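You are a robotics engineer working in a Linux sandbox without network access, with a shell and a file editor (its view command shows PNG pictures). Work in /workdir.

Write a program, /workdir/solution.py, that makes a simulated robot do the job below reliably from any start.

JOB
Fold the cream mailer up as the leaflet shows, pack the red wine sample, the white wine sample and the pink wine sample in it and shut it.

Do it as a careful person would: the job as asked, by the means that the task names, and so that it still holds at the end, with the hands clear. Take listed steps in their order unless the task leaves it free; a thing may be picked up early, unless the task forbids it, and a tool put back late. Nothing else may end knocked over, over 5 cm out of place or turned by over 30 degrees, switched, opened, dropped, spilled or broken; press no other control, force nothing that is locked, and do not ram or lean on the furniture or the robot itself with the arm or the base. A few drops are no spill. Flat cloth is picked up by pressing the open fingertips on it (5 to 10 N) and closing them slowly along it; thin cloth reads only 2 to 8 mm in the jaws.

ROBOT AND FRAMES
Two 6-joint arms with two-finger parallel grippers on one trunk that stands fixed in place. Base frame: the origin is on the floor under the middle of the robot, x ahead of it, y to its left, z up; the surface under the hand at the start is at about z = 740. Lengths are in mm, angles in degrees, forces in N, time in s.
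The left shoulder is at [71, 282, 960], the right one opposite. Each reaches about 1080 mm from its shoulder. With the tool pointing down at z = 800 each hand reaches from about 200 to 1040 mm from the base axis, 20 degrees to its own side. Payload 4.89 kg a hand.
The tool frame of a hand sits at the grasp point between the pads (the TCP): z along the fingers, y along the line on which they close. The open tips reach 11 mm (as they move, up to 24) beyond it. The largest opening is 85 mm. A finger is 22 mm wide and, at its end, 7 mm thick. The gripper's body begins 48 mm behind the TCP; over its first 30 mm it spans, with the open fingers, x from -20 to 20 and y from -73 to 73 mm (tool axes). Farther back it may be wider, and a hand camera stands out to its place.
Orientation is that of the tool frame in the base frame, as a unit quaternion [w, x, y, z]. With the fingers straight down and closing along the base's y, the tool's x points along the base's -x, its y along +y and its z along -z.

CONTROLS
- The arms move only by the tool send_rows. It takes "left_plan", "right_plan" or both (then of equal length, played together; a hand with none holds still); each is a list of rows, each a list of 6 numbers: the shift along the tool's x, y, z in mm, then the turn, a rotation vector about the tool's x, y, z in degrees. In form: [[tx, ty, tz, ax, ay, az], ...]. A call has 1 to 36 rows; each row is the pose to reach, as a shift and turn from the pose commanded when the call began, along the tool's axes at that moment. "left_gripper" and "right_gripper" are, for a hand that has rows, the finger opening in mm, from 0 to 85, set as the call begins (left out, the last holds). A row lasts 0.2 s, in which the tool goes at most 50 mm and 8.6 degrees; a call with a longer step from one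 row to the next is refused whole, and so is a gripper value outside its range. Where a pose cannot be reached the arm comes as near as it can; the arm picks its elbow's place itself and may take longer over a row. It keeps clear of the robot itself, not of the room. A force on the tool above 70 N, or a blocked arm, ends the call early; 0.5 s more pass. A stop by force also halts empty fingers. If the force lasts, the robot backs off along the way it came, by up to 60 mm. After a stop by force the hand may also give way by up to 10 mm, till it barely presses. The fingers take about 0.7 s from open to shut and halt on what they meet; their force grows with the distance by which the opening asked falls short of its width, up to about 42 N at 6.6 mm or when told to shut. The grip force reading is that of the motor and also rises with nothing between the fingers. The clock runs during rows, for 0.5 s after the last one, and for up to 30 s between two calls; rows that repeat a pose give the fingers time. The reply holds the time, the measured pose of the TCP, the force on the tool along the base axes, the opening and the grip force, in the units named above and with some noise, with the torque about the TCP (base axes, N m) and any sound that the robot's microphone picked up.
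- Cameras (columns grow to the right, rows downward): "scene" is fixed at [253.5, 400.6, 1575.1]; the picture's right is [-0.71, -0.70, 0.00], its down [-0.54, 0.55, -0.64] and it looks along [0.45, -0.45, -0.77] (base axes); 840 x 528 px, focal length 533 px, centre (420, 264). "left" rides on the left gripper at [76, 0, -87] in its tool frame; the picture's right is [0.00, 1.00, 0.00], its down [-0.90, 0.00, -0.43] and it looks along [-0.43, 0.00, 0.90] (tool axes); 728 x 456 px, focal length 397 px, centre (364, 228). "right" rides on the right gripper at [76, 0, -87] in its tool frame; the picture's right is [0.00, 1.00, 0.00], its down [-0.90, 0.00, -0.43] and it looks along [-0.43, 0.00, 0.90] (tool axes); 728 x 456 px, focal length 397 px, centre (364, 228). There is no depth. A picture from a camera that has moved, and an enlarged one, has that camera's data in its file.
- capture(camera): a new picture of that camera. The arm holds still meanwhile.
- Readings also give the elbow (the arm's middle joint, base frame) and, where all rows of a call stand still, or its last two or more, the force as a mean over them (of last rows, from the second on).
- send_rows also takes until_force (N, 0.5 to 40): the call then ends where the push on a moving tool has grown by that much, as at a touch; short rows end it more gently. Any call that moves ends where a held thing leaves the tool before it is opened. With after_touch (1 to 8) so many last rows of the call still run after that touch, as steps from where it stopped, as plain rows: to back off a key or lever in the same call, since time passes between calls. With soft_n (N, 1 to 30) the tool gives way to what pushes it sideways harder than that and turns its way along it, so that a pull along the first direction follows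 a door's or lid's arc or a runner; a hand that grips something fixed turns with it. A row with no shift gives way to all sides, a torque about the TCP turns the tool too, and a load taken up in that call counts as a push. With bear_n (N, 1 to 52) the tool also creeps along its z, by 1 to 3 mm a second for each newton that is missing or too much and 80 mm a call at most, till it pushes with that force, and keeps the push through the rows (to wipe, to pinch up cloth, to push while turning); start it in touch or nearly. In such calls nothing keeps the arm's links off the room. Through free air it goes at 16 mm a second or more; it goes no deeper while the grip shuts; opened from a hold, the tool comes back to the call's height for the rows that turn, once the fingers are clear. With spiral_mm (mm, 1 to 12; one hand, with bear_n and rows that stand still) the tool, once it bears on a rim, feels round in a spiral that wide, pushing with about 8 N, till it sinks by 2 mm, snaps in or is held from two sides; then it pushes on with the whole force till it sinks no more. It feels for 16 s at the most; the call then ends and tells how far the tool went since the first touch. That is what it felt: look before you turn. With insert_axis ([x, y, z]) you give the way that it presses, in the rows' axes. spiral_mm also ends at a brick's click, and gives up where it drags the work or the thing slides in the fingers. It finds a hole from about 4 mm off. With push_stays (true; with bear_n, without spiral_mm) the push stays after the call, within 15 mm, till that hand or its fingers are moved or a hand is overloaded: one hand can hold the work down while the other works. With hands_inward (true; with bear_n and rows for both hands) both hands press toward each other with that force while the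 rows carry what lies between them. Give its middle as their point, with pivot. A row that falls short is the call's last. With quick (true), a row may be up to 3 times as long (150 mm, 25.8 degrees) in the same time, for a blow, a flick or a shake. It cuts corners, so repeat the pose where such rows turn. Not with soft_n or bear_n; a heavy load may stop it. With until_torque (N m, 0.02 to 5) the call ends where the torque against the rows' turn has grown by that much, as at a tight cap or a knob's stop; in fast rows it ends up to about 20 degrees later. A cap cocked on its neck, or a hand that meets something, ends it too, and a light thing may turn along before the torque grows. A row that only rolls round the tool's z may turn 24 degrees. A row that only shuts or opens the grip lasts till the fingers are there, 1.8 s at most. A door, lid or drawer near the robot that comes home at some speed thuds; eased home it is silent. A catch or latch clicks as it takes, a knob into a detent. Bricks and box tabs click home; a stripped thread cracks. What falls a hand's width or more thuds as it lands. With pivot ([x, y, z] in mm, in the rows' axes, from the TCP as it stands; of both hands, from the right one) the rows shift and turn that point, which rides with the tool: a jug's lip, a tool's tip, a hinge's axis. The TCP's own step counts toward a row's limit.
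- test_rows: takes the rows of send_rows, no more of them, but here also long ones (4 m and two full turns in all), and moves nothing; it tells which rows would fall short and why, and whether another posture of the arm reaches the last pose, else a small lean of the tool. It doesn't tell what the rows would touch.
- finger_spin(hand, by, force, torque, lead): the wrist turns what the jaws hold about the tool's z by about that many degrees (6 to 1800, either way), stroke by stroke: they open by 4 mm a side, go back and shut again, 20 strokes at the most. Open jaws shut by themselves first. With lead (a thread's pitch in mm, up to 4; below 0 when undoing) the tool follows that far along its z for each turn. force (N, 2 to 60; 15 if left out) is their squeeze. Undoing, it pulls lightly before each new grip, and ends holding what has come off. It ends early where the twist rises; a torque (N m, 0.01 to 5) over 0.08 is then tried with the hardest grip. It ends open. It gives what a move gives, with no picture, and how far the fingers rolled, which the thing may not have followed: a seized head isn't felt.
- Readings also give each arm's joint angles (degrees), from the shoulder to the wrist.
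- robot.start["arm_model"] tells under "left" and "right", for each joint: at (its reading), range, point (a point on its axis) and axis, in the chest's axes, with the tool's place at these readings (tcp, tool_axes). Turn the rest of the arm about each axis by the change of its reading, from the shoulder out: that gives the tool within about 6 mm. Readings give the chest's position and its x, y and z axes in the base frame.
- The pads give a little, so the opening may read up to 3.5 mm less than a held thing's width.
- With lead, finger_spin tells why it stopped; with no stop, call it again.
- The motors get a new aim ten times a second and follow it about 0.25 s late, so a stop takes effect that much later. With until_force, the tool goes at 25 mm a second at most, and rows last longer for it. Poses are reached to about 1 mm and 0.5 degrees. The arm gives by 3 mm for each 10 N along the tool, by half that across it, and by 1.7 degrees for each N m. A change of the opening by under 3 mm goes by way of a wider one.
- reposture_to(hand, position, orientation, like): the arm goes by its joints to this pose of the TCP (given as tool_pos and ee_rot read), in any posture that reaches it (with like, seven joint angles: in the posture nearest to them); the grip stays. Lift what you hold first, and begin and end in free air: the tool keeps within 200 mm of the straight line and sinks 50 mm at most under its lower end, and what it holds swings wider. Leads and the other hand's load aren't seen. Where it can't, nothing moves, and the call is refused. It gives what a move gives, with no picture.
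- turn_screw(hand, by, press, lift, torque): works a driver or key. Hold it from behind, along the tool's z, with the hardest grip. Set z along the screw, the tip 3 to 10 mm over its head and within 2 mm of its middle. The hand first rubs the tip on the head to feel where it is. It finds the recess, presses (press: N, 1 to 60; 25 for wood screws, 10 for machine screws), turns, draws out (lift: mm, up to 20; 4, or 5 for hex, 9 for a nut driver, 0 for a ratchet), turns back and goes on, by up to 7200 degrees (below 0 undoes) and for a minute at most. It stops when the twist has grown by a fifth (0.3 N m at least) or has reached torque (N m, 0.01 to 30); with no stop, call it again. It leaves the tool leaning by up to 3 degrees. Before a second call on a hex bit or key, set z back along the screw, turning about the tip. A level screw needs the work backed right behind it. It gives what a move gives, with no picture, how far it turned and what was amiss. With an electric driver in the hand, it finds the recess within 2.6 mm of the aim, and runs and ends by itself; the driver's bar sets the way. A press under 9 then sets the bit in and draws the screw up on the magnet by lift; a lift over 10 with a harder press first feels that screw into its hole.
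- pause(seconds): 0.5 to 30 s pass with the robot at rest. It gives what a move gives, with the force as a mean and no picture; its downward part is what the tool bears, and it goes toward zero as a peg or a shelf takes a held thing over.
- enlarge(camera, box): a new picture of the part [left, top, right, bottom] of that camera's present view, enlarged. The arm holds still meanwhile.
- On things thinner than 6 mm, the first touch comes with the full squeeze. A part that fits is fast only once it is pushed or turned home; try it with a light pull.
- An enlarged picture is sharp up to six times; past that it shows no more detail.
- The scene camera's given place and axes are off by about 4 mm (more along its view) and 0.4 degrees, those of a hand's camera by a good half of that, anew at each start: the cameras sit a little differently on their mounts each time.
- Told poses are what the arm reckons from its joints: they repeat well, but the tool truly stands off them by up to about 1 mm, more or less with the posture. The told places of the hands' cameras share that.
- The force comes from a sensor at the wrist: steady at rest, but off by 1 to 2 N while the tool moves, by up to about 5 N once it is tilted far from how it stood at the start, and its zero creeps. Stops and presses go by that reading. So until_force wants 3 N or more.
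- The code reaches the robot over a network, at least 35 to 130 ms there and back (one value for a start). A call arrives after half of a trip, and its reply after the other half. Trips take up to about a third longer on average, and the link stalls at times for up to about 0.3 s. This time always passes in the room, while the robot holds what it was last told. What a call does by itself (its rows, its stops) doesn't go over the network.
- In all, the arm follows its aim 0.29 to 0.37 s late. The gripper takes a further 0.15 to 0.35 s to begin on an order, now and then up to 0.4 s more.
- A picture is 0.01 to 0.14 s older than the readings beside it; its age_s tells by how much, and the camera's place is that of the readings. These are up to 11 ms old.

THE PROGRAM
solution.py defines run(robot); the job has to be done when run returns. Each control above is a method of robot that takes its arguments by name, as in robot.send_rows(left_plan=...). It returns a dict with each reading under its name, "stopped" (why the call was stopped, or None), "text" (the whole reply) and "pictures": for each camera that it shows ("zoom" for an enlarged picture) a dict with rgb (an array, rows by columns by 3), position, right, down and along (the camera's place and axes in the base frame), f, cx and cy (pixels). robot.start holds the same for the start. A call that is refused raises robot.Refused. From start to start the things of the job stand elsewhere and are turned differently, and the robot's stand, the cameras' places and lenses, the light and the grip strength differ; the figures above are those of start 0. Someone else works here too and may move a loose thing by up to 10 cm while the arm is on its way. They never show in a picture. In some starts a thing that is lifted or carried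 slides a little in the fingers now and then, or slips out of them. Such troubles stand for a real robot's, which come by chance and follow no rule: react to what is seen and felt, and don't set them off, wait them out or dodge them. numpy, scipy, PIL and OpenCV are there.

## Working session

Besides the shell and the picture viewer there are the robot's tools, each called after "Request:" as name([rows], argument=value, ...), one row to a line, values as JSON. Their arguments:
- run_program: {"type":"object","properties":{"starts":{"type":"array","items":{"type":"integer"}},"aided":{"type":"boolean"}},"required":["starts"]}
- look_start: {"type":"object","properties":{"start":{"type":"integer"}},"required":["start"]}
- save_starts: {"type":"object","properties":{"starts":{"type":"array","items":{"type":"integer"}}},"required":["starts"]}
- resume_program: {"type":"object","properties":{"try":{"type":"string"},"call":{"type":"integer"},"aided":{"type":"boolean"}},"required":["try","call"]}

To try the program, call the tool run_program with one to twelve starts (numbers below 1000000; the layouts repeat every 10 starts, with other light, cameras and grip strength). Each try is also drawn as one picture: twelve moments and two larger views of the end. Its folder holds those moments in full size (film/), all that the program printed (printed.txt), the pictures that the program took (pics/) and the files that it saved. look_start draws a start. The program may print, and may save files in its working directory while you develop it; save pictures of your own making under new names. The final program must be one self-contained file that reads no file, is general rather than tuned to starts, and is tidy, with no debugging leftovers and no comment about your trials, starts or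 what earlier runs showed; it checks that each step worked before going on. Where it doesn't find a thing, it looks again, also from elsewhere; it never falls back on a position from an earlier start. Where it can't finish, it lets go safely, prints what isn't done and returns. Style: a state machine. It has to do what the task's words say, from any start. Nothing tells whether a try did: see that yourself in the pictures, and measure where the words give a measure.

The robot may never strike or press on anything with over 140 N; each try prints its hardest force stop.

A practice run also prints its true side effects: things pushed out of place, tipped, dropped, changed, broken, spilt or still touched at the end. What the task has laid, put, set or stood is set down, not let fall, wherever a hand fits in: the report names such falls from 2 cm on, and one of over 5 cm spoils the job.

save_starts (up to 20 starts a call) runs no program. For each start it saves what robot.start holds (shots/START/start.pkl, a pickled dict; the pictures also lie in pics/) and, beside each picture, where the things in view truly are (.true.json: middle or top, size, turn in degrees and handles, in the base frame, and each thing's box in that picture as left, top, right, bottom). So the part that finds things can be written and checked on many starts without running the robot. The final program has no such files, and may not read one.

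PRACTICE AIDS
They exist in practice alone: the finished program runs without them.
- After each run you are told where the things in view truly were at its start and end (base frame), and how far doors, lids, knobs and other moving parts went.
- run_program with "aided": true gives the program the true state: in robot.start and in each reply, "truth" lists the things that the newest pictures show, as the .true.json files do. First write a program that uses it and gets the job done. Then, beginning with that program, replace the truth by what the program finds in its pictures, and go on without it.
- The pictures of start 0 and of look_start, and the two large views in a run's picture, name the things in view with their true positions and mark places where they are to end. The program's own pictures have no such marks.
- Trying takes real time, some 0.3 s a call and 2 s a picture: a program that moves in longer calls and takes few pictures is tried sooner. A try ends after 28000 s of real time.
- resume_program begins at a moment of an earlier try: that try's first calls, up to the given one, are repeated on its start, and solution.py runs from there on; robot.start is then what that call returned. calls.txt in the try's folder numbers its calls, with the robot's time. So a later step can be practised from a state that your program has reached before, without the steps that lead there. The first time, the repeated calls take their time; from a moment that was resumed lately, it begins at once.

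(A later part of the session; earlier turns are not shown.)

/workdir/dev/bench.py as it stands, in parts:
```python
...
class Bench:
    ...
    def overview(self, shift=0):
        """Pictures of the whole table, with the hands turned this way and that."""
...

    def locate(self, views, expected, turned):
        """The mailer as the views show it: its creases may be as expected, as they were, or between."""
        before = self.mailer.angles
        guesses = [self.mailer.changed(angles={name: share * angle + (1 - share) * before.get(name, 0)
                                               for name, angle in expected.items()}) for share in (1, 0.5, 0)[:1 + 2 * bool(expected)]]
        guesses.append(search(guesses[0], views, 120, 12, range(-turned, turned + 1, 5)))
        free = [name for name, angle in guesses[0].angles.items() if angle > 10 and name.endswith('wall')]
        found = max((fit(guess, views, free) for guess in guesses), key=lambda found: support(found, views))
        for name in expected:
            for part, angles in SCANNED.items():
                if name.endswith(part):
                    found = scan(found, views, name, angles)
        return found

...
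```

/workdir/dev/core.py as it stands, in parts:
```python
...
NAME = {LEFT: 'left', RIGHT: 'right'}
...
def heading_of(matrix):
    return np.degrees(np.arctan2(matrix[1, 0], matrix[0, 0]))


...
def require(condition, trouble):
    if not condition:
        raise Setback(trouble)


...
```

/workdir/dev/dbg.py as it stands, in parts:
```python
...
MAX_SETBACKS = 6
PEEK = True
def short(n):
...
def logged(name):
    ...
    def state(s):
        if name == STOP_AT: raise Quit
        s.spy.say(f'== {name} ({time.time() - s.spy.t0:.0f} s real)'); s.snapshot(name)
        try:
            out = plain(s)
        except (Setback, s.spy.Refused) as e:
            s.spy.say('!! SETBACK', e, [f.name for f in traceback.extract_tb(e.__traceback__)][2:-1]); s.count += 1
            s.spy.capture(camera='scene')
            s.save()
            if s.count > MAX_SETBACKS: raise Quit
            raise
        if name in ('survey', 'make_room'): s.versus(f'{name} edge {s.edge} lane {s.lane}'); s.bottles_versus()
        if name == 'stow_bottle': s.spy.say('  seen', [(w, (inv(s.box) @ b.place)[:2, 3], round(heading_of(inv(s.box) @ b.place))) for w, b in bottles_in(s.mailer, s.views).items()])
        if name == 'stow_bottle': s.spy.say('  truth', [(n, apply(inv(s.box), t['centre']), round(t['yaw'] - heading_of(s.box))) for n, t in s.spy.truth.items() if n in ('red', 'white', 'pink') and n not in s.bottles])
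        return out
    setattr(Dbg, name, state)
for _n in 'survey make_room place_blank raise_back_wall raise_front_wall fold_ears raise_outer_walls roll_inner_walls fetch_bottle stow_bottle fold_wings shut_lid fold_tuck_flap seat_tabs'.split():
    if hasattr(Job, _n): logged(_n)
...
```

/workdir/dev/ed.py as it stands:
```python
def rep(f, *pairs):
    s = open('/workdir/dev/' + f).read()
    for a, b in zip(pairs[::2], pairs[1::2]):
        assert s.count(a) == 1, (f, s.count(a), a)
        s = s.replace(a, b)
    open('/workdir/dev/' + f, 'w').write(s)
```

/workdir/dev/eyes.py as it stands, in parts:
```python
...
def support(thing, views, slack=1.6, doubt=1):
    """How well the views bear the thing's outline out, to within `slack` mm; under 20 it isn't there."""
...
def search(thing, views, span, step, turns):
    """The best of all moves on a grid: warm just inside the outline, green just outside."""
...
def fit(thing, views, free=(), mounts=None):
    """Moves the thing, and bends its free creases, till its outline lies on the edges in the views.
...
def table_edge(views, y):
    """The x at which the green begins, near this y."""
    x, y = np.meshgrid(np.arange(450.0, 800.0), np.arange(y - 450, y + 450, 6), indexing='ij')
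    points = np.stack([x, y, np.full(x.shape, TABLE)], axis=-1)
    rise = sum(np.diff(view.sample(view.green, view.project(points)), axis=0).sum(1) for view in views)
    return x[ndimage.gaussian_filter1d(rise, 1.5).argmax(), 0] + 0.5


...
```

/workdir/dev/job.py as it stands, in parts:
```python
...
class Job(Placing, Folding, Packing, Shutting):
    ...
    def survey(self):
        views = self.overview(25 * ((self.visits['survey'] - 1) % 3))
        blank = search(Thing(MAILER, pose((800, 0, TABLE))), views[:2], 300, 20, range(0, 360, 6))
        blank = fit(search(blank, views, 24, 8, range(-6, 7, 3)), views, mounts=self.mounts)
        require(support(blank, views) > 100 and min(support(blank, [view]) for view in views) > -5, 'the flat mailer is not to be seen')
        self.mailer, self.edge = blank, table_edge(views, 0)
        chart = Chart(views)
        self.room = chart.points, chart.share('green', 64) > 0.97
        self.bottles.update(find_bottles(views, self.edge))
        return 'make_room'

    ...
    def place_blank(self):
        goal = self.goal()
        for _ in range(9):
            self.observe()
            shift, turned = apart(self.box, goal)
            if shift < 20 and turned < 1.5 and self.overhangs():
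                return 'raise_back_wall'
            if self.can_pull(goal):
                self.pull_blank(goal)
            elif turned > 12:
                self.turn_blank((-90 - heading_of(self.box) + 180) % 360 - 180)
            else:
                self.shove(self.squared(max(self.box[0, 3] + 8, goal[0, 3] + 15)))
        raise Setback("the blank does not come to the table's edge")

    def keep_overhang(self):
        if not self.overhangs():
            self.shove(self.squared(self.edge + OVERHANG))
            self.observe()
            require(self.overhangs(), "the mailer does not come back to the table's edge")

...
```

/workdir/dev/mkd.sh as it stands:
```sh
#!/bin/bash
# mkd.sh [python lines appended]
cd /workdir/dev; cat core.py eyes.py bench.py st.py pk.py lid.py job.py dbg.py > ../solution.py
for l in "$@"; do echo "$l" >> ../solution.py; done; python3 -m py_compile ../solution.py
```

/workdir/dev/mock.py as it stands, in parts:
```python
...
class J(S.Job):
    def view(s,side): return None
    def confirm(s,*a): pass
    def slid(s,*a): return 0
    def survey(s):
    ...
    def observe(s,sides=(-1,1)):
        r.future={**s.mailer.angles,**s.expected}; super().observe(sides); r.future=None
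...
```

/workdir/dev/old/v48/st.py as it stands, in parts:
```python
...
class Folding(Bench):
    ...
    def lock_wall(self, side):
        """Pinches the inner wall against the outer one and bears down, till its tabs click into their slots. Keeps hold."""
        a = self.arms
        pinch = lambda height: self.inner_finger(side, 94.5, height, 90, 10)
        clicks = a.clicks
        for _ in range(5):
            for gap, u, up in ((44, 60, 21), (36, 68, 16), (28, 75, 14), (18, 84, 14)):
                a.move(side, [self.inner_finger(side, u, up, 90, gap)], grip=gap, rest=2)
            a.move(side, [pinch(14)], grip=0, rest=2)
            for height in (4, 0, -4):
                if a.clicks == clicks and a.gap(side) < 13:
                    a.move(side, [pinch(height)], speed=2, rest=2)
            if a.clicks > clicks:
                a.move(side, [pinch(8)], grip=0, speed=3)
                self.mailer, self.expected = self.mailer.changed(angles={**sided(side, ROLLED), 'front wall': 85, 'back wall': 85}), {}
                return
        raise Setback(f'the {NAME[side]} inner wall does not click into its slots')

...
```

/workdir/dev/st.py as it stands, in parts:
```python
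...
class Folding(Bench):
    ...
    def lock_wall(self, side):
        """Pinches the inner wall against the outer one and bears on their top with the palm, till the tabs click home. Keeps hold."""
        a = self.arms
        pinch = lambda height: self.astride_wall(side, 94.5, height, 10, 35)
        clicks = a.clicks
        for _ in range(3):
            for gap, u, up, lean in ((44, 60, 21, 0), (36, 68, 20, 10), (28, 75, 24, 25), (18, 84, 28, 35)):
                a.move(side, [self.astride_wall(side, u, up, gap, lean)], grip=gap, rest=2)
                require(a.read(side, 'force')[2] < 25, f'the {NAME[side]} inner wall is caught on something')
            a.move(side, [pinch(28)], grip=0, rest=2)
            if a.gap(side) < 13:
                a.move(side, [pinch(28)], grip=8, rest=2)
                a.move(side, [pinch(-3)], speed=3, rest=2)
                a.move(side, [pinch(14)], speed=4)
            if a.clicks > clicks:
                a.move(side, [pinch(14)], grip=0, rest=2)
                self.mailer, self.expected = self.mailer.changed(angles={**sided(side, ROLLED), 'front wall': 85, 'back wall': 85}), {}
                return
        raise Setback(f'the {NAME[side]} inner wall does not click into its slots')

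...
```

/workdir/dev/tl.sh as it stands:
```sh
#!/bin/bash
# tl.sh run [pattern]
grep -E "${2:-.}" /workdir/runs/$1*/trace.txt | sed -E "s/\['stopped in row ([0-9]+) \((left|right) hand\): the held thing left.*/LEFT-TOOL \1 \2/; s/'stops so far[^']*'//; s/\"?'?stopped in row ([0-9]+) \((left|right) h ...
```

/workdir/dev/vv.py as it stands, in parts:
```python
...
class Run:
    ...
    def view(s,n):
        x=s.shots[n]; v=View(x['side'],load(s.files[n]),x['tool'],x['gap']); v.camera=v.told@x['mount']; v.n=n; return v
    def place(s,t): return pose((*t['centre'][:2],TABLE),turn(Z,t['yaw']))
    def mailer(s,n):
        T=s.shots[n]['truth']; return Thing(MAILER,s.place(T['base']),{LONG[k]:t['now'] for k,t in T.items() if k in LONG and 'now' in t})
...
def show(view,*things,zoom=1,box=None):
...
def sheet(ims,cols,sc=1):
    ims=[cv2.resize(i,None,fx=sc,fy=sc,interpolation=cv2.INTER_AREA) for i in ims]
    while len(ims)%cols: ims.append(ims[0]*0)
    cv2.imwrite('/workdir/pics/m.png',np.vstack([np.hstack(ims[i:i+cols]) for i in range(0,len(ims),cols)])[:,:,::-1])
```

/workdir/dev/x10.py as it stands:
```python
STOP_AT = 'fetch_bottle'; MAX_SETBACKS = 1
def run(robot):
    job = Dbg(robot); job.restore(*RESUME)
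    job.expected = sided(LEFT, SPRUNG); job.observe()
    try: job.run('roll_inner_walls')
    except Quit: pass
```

```bash
cd /workdir/dev; ./tl.sh 050 "roll_wall|lock_wall|peek|carry|observe s" 150 | sed -E 's/ (lbe|lfe|rbe|rfe)=[^ ]*//g'
```

```text
#187 t=331 roll_wall | l*[-221.2 -0.4 33.3] F[ 1.5 -0.4 2.2] g52.4 | r[97.8 0.8 52.1] F[-0.9 -0.2 6.5] g16.8 
#188 t=341 roll_wall | l*[-82.7 -0.1 30.2] F[0.4 0.4 2. ] g52.9 | r[98.2 0.7 52.6] F[ 0.1 -0.3 8.4] g16.8 
#189 t=342 lock_wall | l*[-83.5 -0.4 24. ] F[-4.3 -0. 5. ] g45.9 | r[98. 0.6 52.8] F[ 0.2 -0.3 8.2] g16.8 
#190 t=343 lock_wall | l*[-85.5 6.4 22.2] F[0.2 0.2 1.4] g36.4 | r[97.7 0.6 53.9] F[ 0. -0.9 4. ] g16.5 LEFT-TOOL 4 left
#191 t=344 lock_wall | l*[-86.1 8.2 20.5] F[ 0.7 -0.7 2.2] g36.1 | r*[97.5 1. 52.7] F[-1.1 0.2 9.7] g16.8 
#192 t=346 lock_wall | l*[-89.4 21.2 24.5] F[-1.2 -0.9 4. ] g27.2 | r[98. 0.8 52.8] F[ 0.1 -0.3 10.1] g16.8 
#193 t=348 lock_wall | l*[-92.9 29.4 28.1] F[-0.2 -1.5 4.4] g17.9 | r[97.9 0.8 52.7] F[-0.1 -0.7 10.2] g16.8 
#194 t=350 lock_wall | l*[-98.4 29.5 27.6] F[ 1.7 -2.7 2.5] g10.1 | r[97.8 0.9 52.6] F[-0.3 -0.5 9.8] g16.8 
#195 peek lwt=69.1 liw=110.9 rwt=1.2 riw=1.3
#196 t=351 lock_wall | l*[-98.7 30.2 27.8] F[ 2.4 -1.4 2.6] g10.4 | r[97.8 0.9 52.5] F[-0.3 -0.5 9.7] g16.8 
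#197 peek lwt=68.9 liw=111.0 rwt=1.2 riw=1.3
#198 t=355 lock_wall | l*[-99. 30.5 14.1] F[0.9 1.7 9.2] g10.9 | r[98.5 1.2 52.6] F[ 0.2 -0.1 3.7] g16.8 ['heard: click, click', 'stopped in row 13 (l
#199 peek lwt=89.6 liw=90.8 rwt=1.2 riw=1.3
#200 t=357 lock_wall | l*[-98.7 30.3 13.5] F[ 0.4 2.9 42.7] g10.9 | r*[97.3 0. 52.1] F[1.1 1.1 7.7] g17.6 
#201 peek lwt=90.3 liw=90.1 rwt=1.2 riw=1.2
#202 t=359 lock_wall | l*[-99. 30.1 14.4] F[2.7 1.7 7.3] g10.9 | r[97.2 -0.1 52.1] F[ 0. -0.4 8.7] g17.1 
#203 peek lwt=90.8 liw=89.6 rwt=1.2 riw=1.2
#204 t=360 lock_wall | l*[-99.2 30.2 14.4] F[0.9 0.4 7.8] g10.9 | r[97. 0.1 52. ] F[-0.2 0.1 8.4] g17.6 
#205 peek lwt=90.8 liw=89.6 rwt=1.2 riw=1.2
#208 observe s100 0.6s box [647.8 -55.9] -92.3 err [ 1.8 -0.9] -1.3 bw=88/88 fw=85/91 liw=89/90 low=94/90 lwt=91/91
#209 t=369 roll_wall | l[-100.6 14.2 14.7] F[ 0.9 -0.7 8.6] g10.1 | r*[221.1 -0.5 31.1] F[2.9 1.2 1.2] g52.1 
#210 t=379 roll_wall | l[-100.7 14.2 14.6] F[-0.8 -0. 8.4] g9.5 | r*[82.2 -0.3 27.8] F[-1. 0.6 2.9] g52.4 
#211 t=380 lock_wall | l[-100.6 14.2 14.6] F[-0.6 -0.5 8. ] g9.5 | r*[81.9 -0.4 20.9] F[-0.7 0.5 1.7] g44.5 
#212 t=383 lock_wall | l[-100.8 14.4 14.6] F[ 1.3 -0. 4.7] g9.5 | r*[85.4 8. 20.1] F[-0.1 -0.3 -0.3] g36.7 LEFT-TOOL 4 right
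#213 t=383 lock_wall | l*[-100.4 14.3 14.5] F[-0.3 1.4 6. ] g9.5 | r*[85.6 8.5 20.2] F[-0.7 -1.8 0.4] g36.7 
#214 peek lwt=90.9 liw=89.6 rwt=98.7 riw=50.4
#215 t=386 lock_wall | l[-100.4 14.2 14.3] F[-0.5 2.3 5.2] g9.5 | r*[89.4 21.2 24.8] F[ 1.9 -0.7 2.1] g28.8 
#216 t=387 lock_wall | l[-100.3 14.8 14.7] F[0.9 4.1 5.9] g9.5 | r*[92. 27.7 28.6] F[ 1.5 -5. 2.1] g23.2 
#217 t=388 lock_wall | l[-98.6 14.1 14.6] F[4.9 4. 3.9] g9.5 | r*[97.5 28.2 29.9] F[-2.5 -4.3 3.7] g16.8 
#218 t=391 lock_wall | l[-100.3 13.5 15. ] F[-0.1 -0.5 4. ] g9.5 | r*[82.5 0.2 21.4] F[ 1.2 0. -0.4] g44.5 
#219 t=392 lock_wall | l[-100.4 14.3 14.8] F[-1.1 0.6 6. ] g9.5 | r*[86.7 8. 20.7] F[ 2.3 -1.1 1.2] g35.6 
#220 t=394 lock_wall | l[-100.4 14.6 14.8] F[-1.6 1.4 5.2] g9.5 | r*[89.8 21.3 24.7] F[ 2. -0.7 1.1] g28.0 
#221 t=395 lock_wall | l[-101.2 15. 14.8] F[-2.2 3.5 5.8] g9.5 | r*[92.9 28.4 28.9] F[ 1.5 -3.3 1.2] g20.4 
#222 t=397 lock_wall | l[-99.9 14.7 14.4] F[1.4 3.7 5.1] g9.5 | r*[99. 28.6 29.2] F[ 0.1 -4.4 2.4] g10.4 
#223 peek lwt=90.8 liw=89.7 rwt=71.9 riw=108.2
#224 t=399 lock_wall | l[-99.8 14.5 14.9] F[1.4 1.7 4.7] g9.5 | r*[99.1 27.8 29.7] F[-0.6 -1.7 -0.8] g9.5 
#225 peek lwt=90.8 liw=89.7 rwt=74.2 riw=105.9
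#226 t=403 lock_wall | l[-99.9 14.4 14.4] F[1.6 3.8 5.3] g9.5 | r*[99. 29.3 13.3] F[-0.4 -5.1 36.3] g10.9 ['heard: click, click']
#227 peek lwt=90.7 liw=89.7 rwt=94.2 riw=86.2
#228 t=405 lock_wall | l[-99.8 14.7 15. ] F[0.6 1.1 6.3] g9.5 | r*[99.1 29.7 14.3] F[ 0.6 -2.6 1.3] g10.9 
#229 peek lwt=90.7 liw=89.7 rwt=94.2 riw=86.2
#230 t=406 lock_wall | l[-99.7 14.8 14.8] F[0.5 1.1 6. ] g9.5 | r*[99.1 29.8 14.3] F[ 0.7 -3.7 -0.9] g10.9 
#231 peek lwt=90.7 liw=89.7 rwt=94.2 riw=86.2
#232 t=408 carry_box | l*[-108.2 53.6 14.8] F[1.1 2.7 5.5] g9.5 | r*[90.1 77.4 14.9] F[-0.3 -3. 0.6] g10.4 
#233 t=410 carry_box | l*[-99.9 13.5 15.5] F[0.8 1.3 6.6] g30.5 | r*[99.6 29.6 15.1] F[ 2.2 -1.2 1.5] g30.0 
#234 t=413 carry_box | l*[-99.7 -0.6 150.4] F[ 0. 0. -0.3] g30.5 | r*[100.1 0.4 150. ] F[-0.1 0. 0.2] g30.0 
#237 observe s327 1.4s box [691.3 -54.3] -87.3 err [-0.7 -4.3] -0.3 bw=88/88 fw=89/91 liw=89/90 low=87/90 lwt=91/90
#264 observe s324 0.6s box [691.4 -54.3] -87.2 err [-1.6 -4.3] -0.2 bw=88/87 fw=88/91 liw=89/90 low=87/90 lwt=91/90
```

```bash
cd /workdir/dev; for r in 045_start21 045_start22 045_start24 045_start26 045_start27 045_start28 048_start30 048_start31 048_start32 048_start33 048_start35 048_start39; do echo -n "$r "; grep -m1 "survey edge" ../runs/$r/trace.txt | cut -c1-100 | tr '\n' ' '; grep -E "observe s" ../runs/$r/trace.txt | python3 -c "
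import sys,re,numpy as np
E=np.array([[float(x) for x in m] for l in sys.stdin for m in re.findall(r'err \[\s*(\S+?)\s+(\S+?)\s*\] (\S+)',l)]); print(np.median(E,0).round(1))"; done; cat > t.py <<'E'
from vv import *
r=Run('048_start31'); ns=sorted(r.shots)[:6]; V=[r.view(n) for n in ns]; m=r.mailer(ns[0])
for s in NAME: M=[x['mount'] for x in r.shots.values() if x['side']==s][-1]; print(s,M[:3,3],Rotation.from_matrix(M[:3,:3]).as_rotvec(degrees=True).round(2).tolist())
for v in V: f=fit(m,[v]); print(v.n,v.side,f.place[:2,3]-m.place[:2,3],round(heading_of(f.place)-heading_of(m.place),1),support(f,[v]))
mo={}; f=fit(m,V,mounts=mo); print(f.place[:2,3]-m.place[:2,3],[support(f,[v]) for v in V])
sheet([show(v,f) for v in V],2,.8)
E
python3 t.py
```

```text
045_start21 #9 survey edge 606.5 lane None box [ 735.7 -150.5] -91.0 err [-0.3  1.5] -0.0 [-0.3  1.  -0.2]
045_start22 #9 survey edge 606.5 lane None box [756.4 189.7] -64.9 err [0.4 0.7] 0.1 [-0.5  0.3 -0.1]
045_start24 #9 survey edge 606.5 lane None box [766.8  79.4] -129.8 err [0.8 0.4] 0.2 [0.1 0.2 0.5]
045_start26 #9 survey edge 607.5 lane None box [754.9  69.2] -51.6 err [0.9 0.2] 0.4 [ 0.2 -0.4  0.2]
045_start27 #9 survey edge 605.5 lane None box [739.  -10.8] -75.3 err [-1.   1.2] -0.3 [-1.5  0.   0.4]
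045_start28 #9 survey edge 603.5 lane None box [722.9 -12.4] -71.1 err [-1.1 -0.4] -0.1 [-1.6 -0.7 -0.2]
048_start30 #9 survey edge 605.5 lane None box [752.8 -89.1] -110.2 err [-0.2 -0.1] -0.2 [-0.2 -0.8  0.6]
048_start31 #9 survey edge 606.5 lane None box [ 735.3 -154.2] -90.9 err [-0.7 -2.2] 0.1 [-2.  -3.8  0.6]
048_start32 #9 survey edge 606.5 lane None box [756.1 190. ] -65.1 err [0.1 1. ] -0.1 [-1.1  0.1 -0.3]
048_start33 #9 survey edge 604.5 lane None box [713.1  82.5] -83.4 err [-0.9 -0.5] 0.6 [-1.2 -1.   0.5]
048_start35 #9 survey edge 655.5 lane None box [860.3 -40.6] 128.9 err [-0.7 -0.6] -0.1 [-0.7 -0.3 -0.4]
048_start39 #9 survey edge 606.5 lane None box [835.3  53.8] 55.5 err [-0.7 -0.2] 0.5 [-1.8 -0.3  0.4]
-1 [-3.4 -4.   7.1] [0.03, 0.01, -0.08]
1 [-1.   0.6  2.4] [0.1, 0.18, 0.05]
2 -1 [ 2.2 -8.2] 0.0 166
3 1 [-0.7 -2.5] 0.1 222
5 -1 [ 0.  -3.5] -0.1 32
6 1 [-1.6 -2.4] 0.2 172
8 -1 [-1.7 -0.4] -0.4 26
9 1 [-1.5 -1.8] 0.1 200
[-0.7 -2.2] [np.int64(204), np.int64(235), np.int64(33), np.int64(173), np.int64(26), np.int64(203)]
```

View /workdir/pics/m.png

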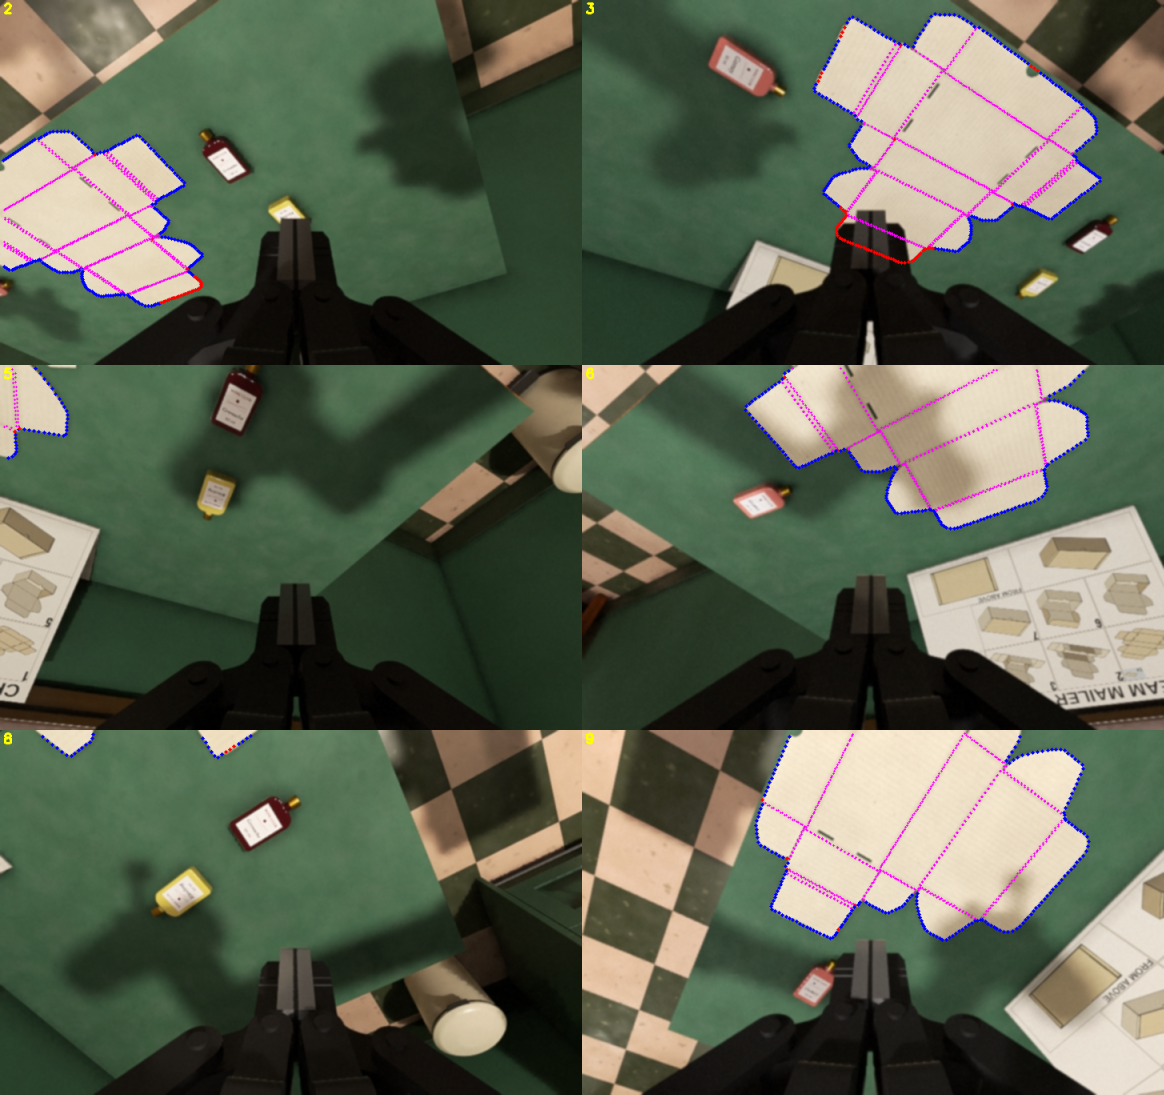

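```bash
cd /workdir/dev; python3 - <<'E'
from ed import rep
rep('bench.py',"""    def locate(self""","""    def calibrate(self, blank, views):
        \"\"\"Fits the flat blank to the views and, with it, how each camera sits on its hand.\"\"\"
        mounts = {}
        blank = fit(blank, views, mounts=mounts)
        require(support(blank, views) > 100 and min(support(blank, [view]) for view in views) > -5, 'the flat mailer is not to be seen')
        self.mailer, self.mounts = blank, mounts

    def locate(self""")
rep('job.py',"""        blank = fit(search(blank, views, 24, 8, range(-6, 7, 3)), views, mounts=self.mounts)
        require(support(blank, views) > 100 and min(support(blank, [view]) for view in views) > -5, 'the flat mailer is not to be seen')
        self.mailer, self.edge = blank, table_edge(views, 0)
""","""        self.calibrate(search(blank, views, 24, 8, range(-6, 7, 3)), views)
        self.edge = table_edge(views, 0)
""","""                return 'raise_back_wall'
            if self.can_pull""","""                return 'align_cameras'
            if self.can_pull""","""    def keep_overhang(self):""","""    def align_cameras(self):
        \"\"\"The blank now lies where both cameras see it from several sides.\"\"\"
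        views = self.overview()
        self.observe()
        self.calibrate(self.mailer, views + self.views)
        return 'raise_back_wall'

    def keep_overhang(self):""")
rep('st.py',"for _ in range(3):\n            for gap, u, up, lean in ((44, 60, 21, 0), (36, 68, 20, 10), (28, 75, 24, 25), (18, 84, 28, 35)):","for _ in range(5):\n            for gap, u, up, lean in ((44, 60, 21, 0), (36, 68, 19, 10), (28, 75, 21, 25), (18, 84, 24, 35)):",
"[pinch(28)], grip=0","[pinch(23)], grip=0","[pinch(28)], grip=8","[pinch(23)], grip=8")
rep('dbg.py',"fold_tuck_flap seat_tabs","fold_tuck_flap align_cameras","if name in ('survey', 'make_room')","if name in ('survey', 'make_room', 'align_cameras')")
rep('mock.py',"    def confirm(s,*a): pass","    def confirm(s,*a): pass\n    def calibrate(s,*a): pass")
E
./mkd.sh "$(cat r210.txt)" "$(cat x10.py)"
```

```text
(no output)
```

Request:
resume_program(try="036_start16", call=210, aided=true)

```text
start 16: the program ran to its end; ended at 460 s after 37 calls; force stops 0; side effects: none; picture: runs/051_start16/film.png
truly, at the start (base frame, mm): cream mailer middle [754.0, 69.0, 741.0], turned -52.0 degrees; red wine sample middle [709.0, 401.0, 748.0], turned -114.0 degrees; cream mailer inside top [757.0, 72.0, 743.0], turned -52.0 degrees; white wine sample middle [888.0, 410.0, 748.0], turned -69.0 degrees; pink wine sample middle [749.0, -397.0, 748.0], turned 177.0 degrees; cream mailer left inner wall middle [626.0, 232.0, 741.0], turned to 0.0 degrees (shut 90.0, open 0.0); cream mailer left wall top middle [647.0, 204.0, 741.0], turned to -0.0 degrees (shut 90.0, open 0.0); cream mailer left front ear middle [605.0, 113.0, 741.0], turned to -0.0 degrees (shut 90.0, open 0.0); cream mailer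 left outer wall middle [670.0, 176.0, 741.0], turned to -0.0 degrees (shut 90.0, open 0.0); cream mailer front wall middle [683.0, 13.0, 741.0], turned to 0.0 degrees (shut 90.0, open 0.0); cream mailer right front ear middle [761.0, -85.0, 741.0], turned to -0.0 degrees (shut 90.0, open 0.0); cream mailer left back ear middle [746.0, 224.0, 741.0], turned to 0.0 degrees (shut 90.0, open 0.0); cream mailer right outer wall middle [838.0, -38.0, 741.0], turned to -0.0 degrees (shut 90.0, open 0.0); cream mailer right wall top middle [860.0, -66.0, 741.0], turned to 0.0 degrees (shut 90.0, open 0.0); cream mailer right inner wall middle [882.0, -94.0, 741.0], turned to 0.0 degrees (shut 90.0, open 0.0); cream mailer left lid wing middle [824.0, 272.0, 741.0], turned to 0.0 degrees (shut 90.0, open 0.0)
truly, at the end (base frame, mm): cream mailer middle [693.0, 19.0, 741.0], turned -91.0 degrees; red wine sample middle [709.0, 401.0, 748.0], turned -114.0 degrees; cream mailer inside top [697.0, 19.0, 743.0], turned -91.0 degrees; white wine sample middle [888.0, 410.0, 748.0], turned -69.0 degrees; pink wine sample middle [749.0, -397.0, 748.0], turned 177.0 degrees; cream mailer right lid wing middle [761.0, -98.0, 863.0], turned to 0.1 degrees (shut 90.0, open 0.0); cream mailer left lid wing middle [764.0, 135.0, 863.0], turned to 0.1 degrees (shut 90.0, open 0.0); cream mailer tuck flap middle [771.0, 18.0, 948.0], turned to 0.0 degrees (shut 90.0, open 0.0); cream mailer right wall top middle [692.0, -81.0, 806.0], turned to 91.0 degrees (shut 90.0, open 0.0); cream mailer left wall top middle [695.0, 120.0, 807.0], turned to 89.7 degrees (shut 90.0, open 0.0); cream mailer lid middle [763.0, 19.0, 863.0], turned to -0.5 degrees (shut 90.0, open 0.0); cream mailer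 right front ear middle [657.0, -80.0, 775.0], turned to 89.5 degrees (shut 90.0, open 0.0); cream mailer left front ear middle [659.0, 120.0, 775.0], turned to 89.5 degrees (shut 90.0, open 0.0); cream mailer right outer wall middle [692.0, -84.0, 774.0], turned to 89.5 degrees (shut 90.0, open 0.0); cream mailer left outer wall middle [695.0, 123.0, 774.0], turned to 89.5 degrees (shut 90.0, open 0.0); cream mailer right inner wall middle [692.0, -77.0, 774.0], turned to 88.3 degrees (shut 90.0, open 0.0)
truly, parts that move: cream mailer left inner wall turns from 90 (shut) to 0 (open) degrees: 0 at the start, 0 to 116.6 on the way, 89.6 at the end; cream mailer left wall top turns from 90 (shut) to 0 (open) degrees: -0 at the start, -0 to 90.9 on the way, 89.7 at the end; cream mailer left front ear turns from 90 (shut) to 0 (open) degrees: -0 at the start, -0 to 90.2 on the way, 89.5 at the end; cream mailer left outer wall turns from 90 (shut) to 0 (open) degrees: -0 at the start, -0 to 90.4 on the way, 89.5 at the end; cream mailer front wall turns from 90 (shut) to 0 (open) degrees: 0 at the start, 0 to 85.2 on the way, 85.1 at the end; cream mailer right front ear turns from 90 (shut) to 0 (open) degrees: -0 at the start, -0 to 89.8 on the way, 89.5 at the end; cream mailer left back ear turns from 90 (shut) to 0 (open) degrees: 0 at the start, 0 to 90.2 on the way, 89.5 at the end; cream mailer right outer wall turns from 90 (shut) to 0 (open) degrees: -0 at the start, -0 to 90.2 on the way, 89.5 at the end
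```

```bash
cd /workdir/dev; ./tl.sh 051 "lock_wall|peek|SETB" 120 | head -24; sed -i 's/^PEEK = True/PEEK = False/' dbg.py; ./mkd.sh
```

```text
#225 t=430 lock_wall | l*[-83.4 0.2 22.1] F[-1.8 -0.2 1. ] g44.0 | r[99.5 0.9 9.6] F[1.8 0.1 0.6] g9.2 LEFT-TOOL 3 left
#226 t=432 lock_wall | l*[-82.1 0.1 21.8] F[-1.6 0.1 0.9] g48.0 | r*[99.3 0.5 9.7] F[2.5 0.7 0. ] g9.2 
#227 t=433 lock_wall | l*[-86.1 3.8 20. ] F[-2.8 -0.9 -1.5] g34.8 | r[101.4 0.8 9.6] F[2.1 0.4 0.2] g9.2 LEFT-TOOL 3 lef
#228 t=435 lock_wall | l*[-86.2 7.9 20. ] F[-1.3 -1.4 0.5] g40.0 | r*[99. 1.2 9.6] F[2.2 2.1 0.4] g9.7 
#229 t=436 lock_wall | l*[-90.2 18.9 22.3] F[-1.9 -1.7 -0.5] g26.8 | r[101.3 1.8 9.5] F[ 2.2 1. -0.1] g9.7 LEFT-TOOL 4 l
#230 t=438 lock_wall | l*[-90.3 21.3 22. ] F[-5.8 -2.4 1.4] g27.3 | r*[100.6 1.2 9.5] F[6.7 2. 0.7] g9.7 
#231 t=440 lock_wall | l*[-94. 28.9 25.3] F[-5.2 -4.4 1.1] g19.1 | r[100.6 1.3 9.5] F[5.6 3. 0.5] g9.7 
#232 t=442 lock_wall | l*[-99.6 28.7 24.2] F[-4.1 -4.6 1.8] g9.7 | r[99.8 1.4 9.7] F[4. 3.5 0.2] g9.7 
#233 peek lwt=64.3 liw=115.5 rwt=92.2 riw=88.3
#234 t=444 lock_wall | l*[-100.3 29.8 22.8] F[-3.1 -2.5 0.1] g9.7 | r[99.5 0.8 9.5] F[2.2 0.9 0.6] g9.7 
#235 peek lwt=63.1 liw=116.6 rwt=92.2 riw=88.3
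#236 t=448 lock_wall | l*[-100.2 29.1 13.3] F[-4.4 -5.3 35.1] g9.7 | r[99.8 0.3 10.1] F[2.5 1.6 0.5] g9.7 ['heard: click
#237 peek lwt=90.5 liw=90.0 rwt=92.2 riw=88.3
#238 t=449 lock_wall | l*[-100.5 29.3 14. ] F[-1.5 -1.9 2. ] g9.7 | r[99.6 0.4 9.6] F[2.8 1.2 1. ] g9.7 
#239 peek lwt=90.9 liw=89.5 rwt=92.2 riw=88.3
#240 t=451 lock_wall | l*[-100.5 29.3 14.1] F[-3.2 -2.2 1.7] g9.9 | r[99.6 0.4 9.7] F[2.8 0.4 0.8] g9.7 
#241 peek lwt=90.9 liw=89.6 rwt=92.2 riw=88.3
```

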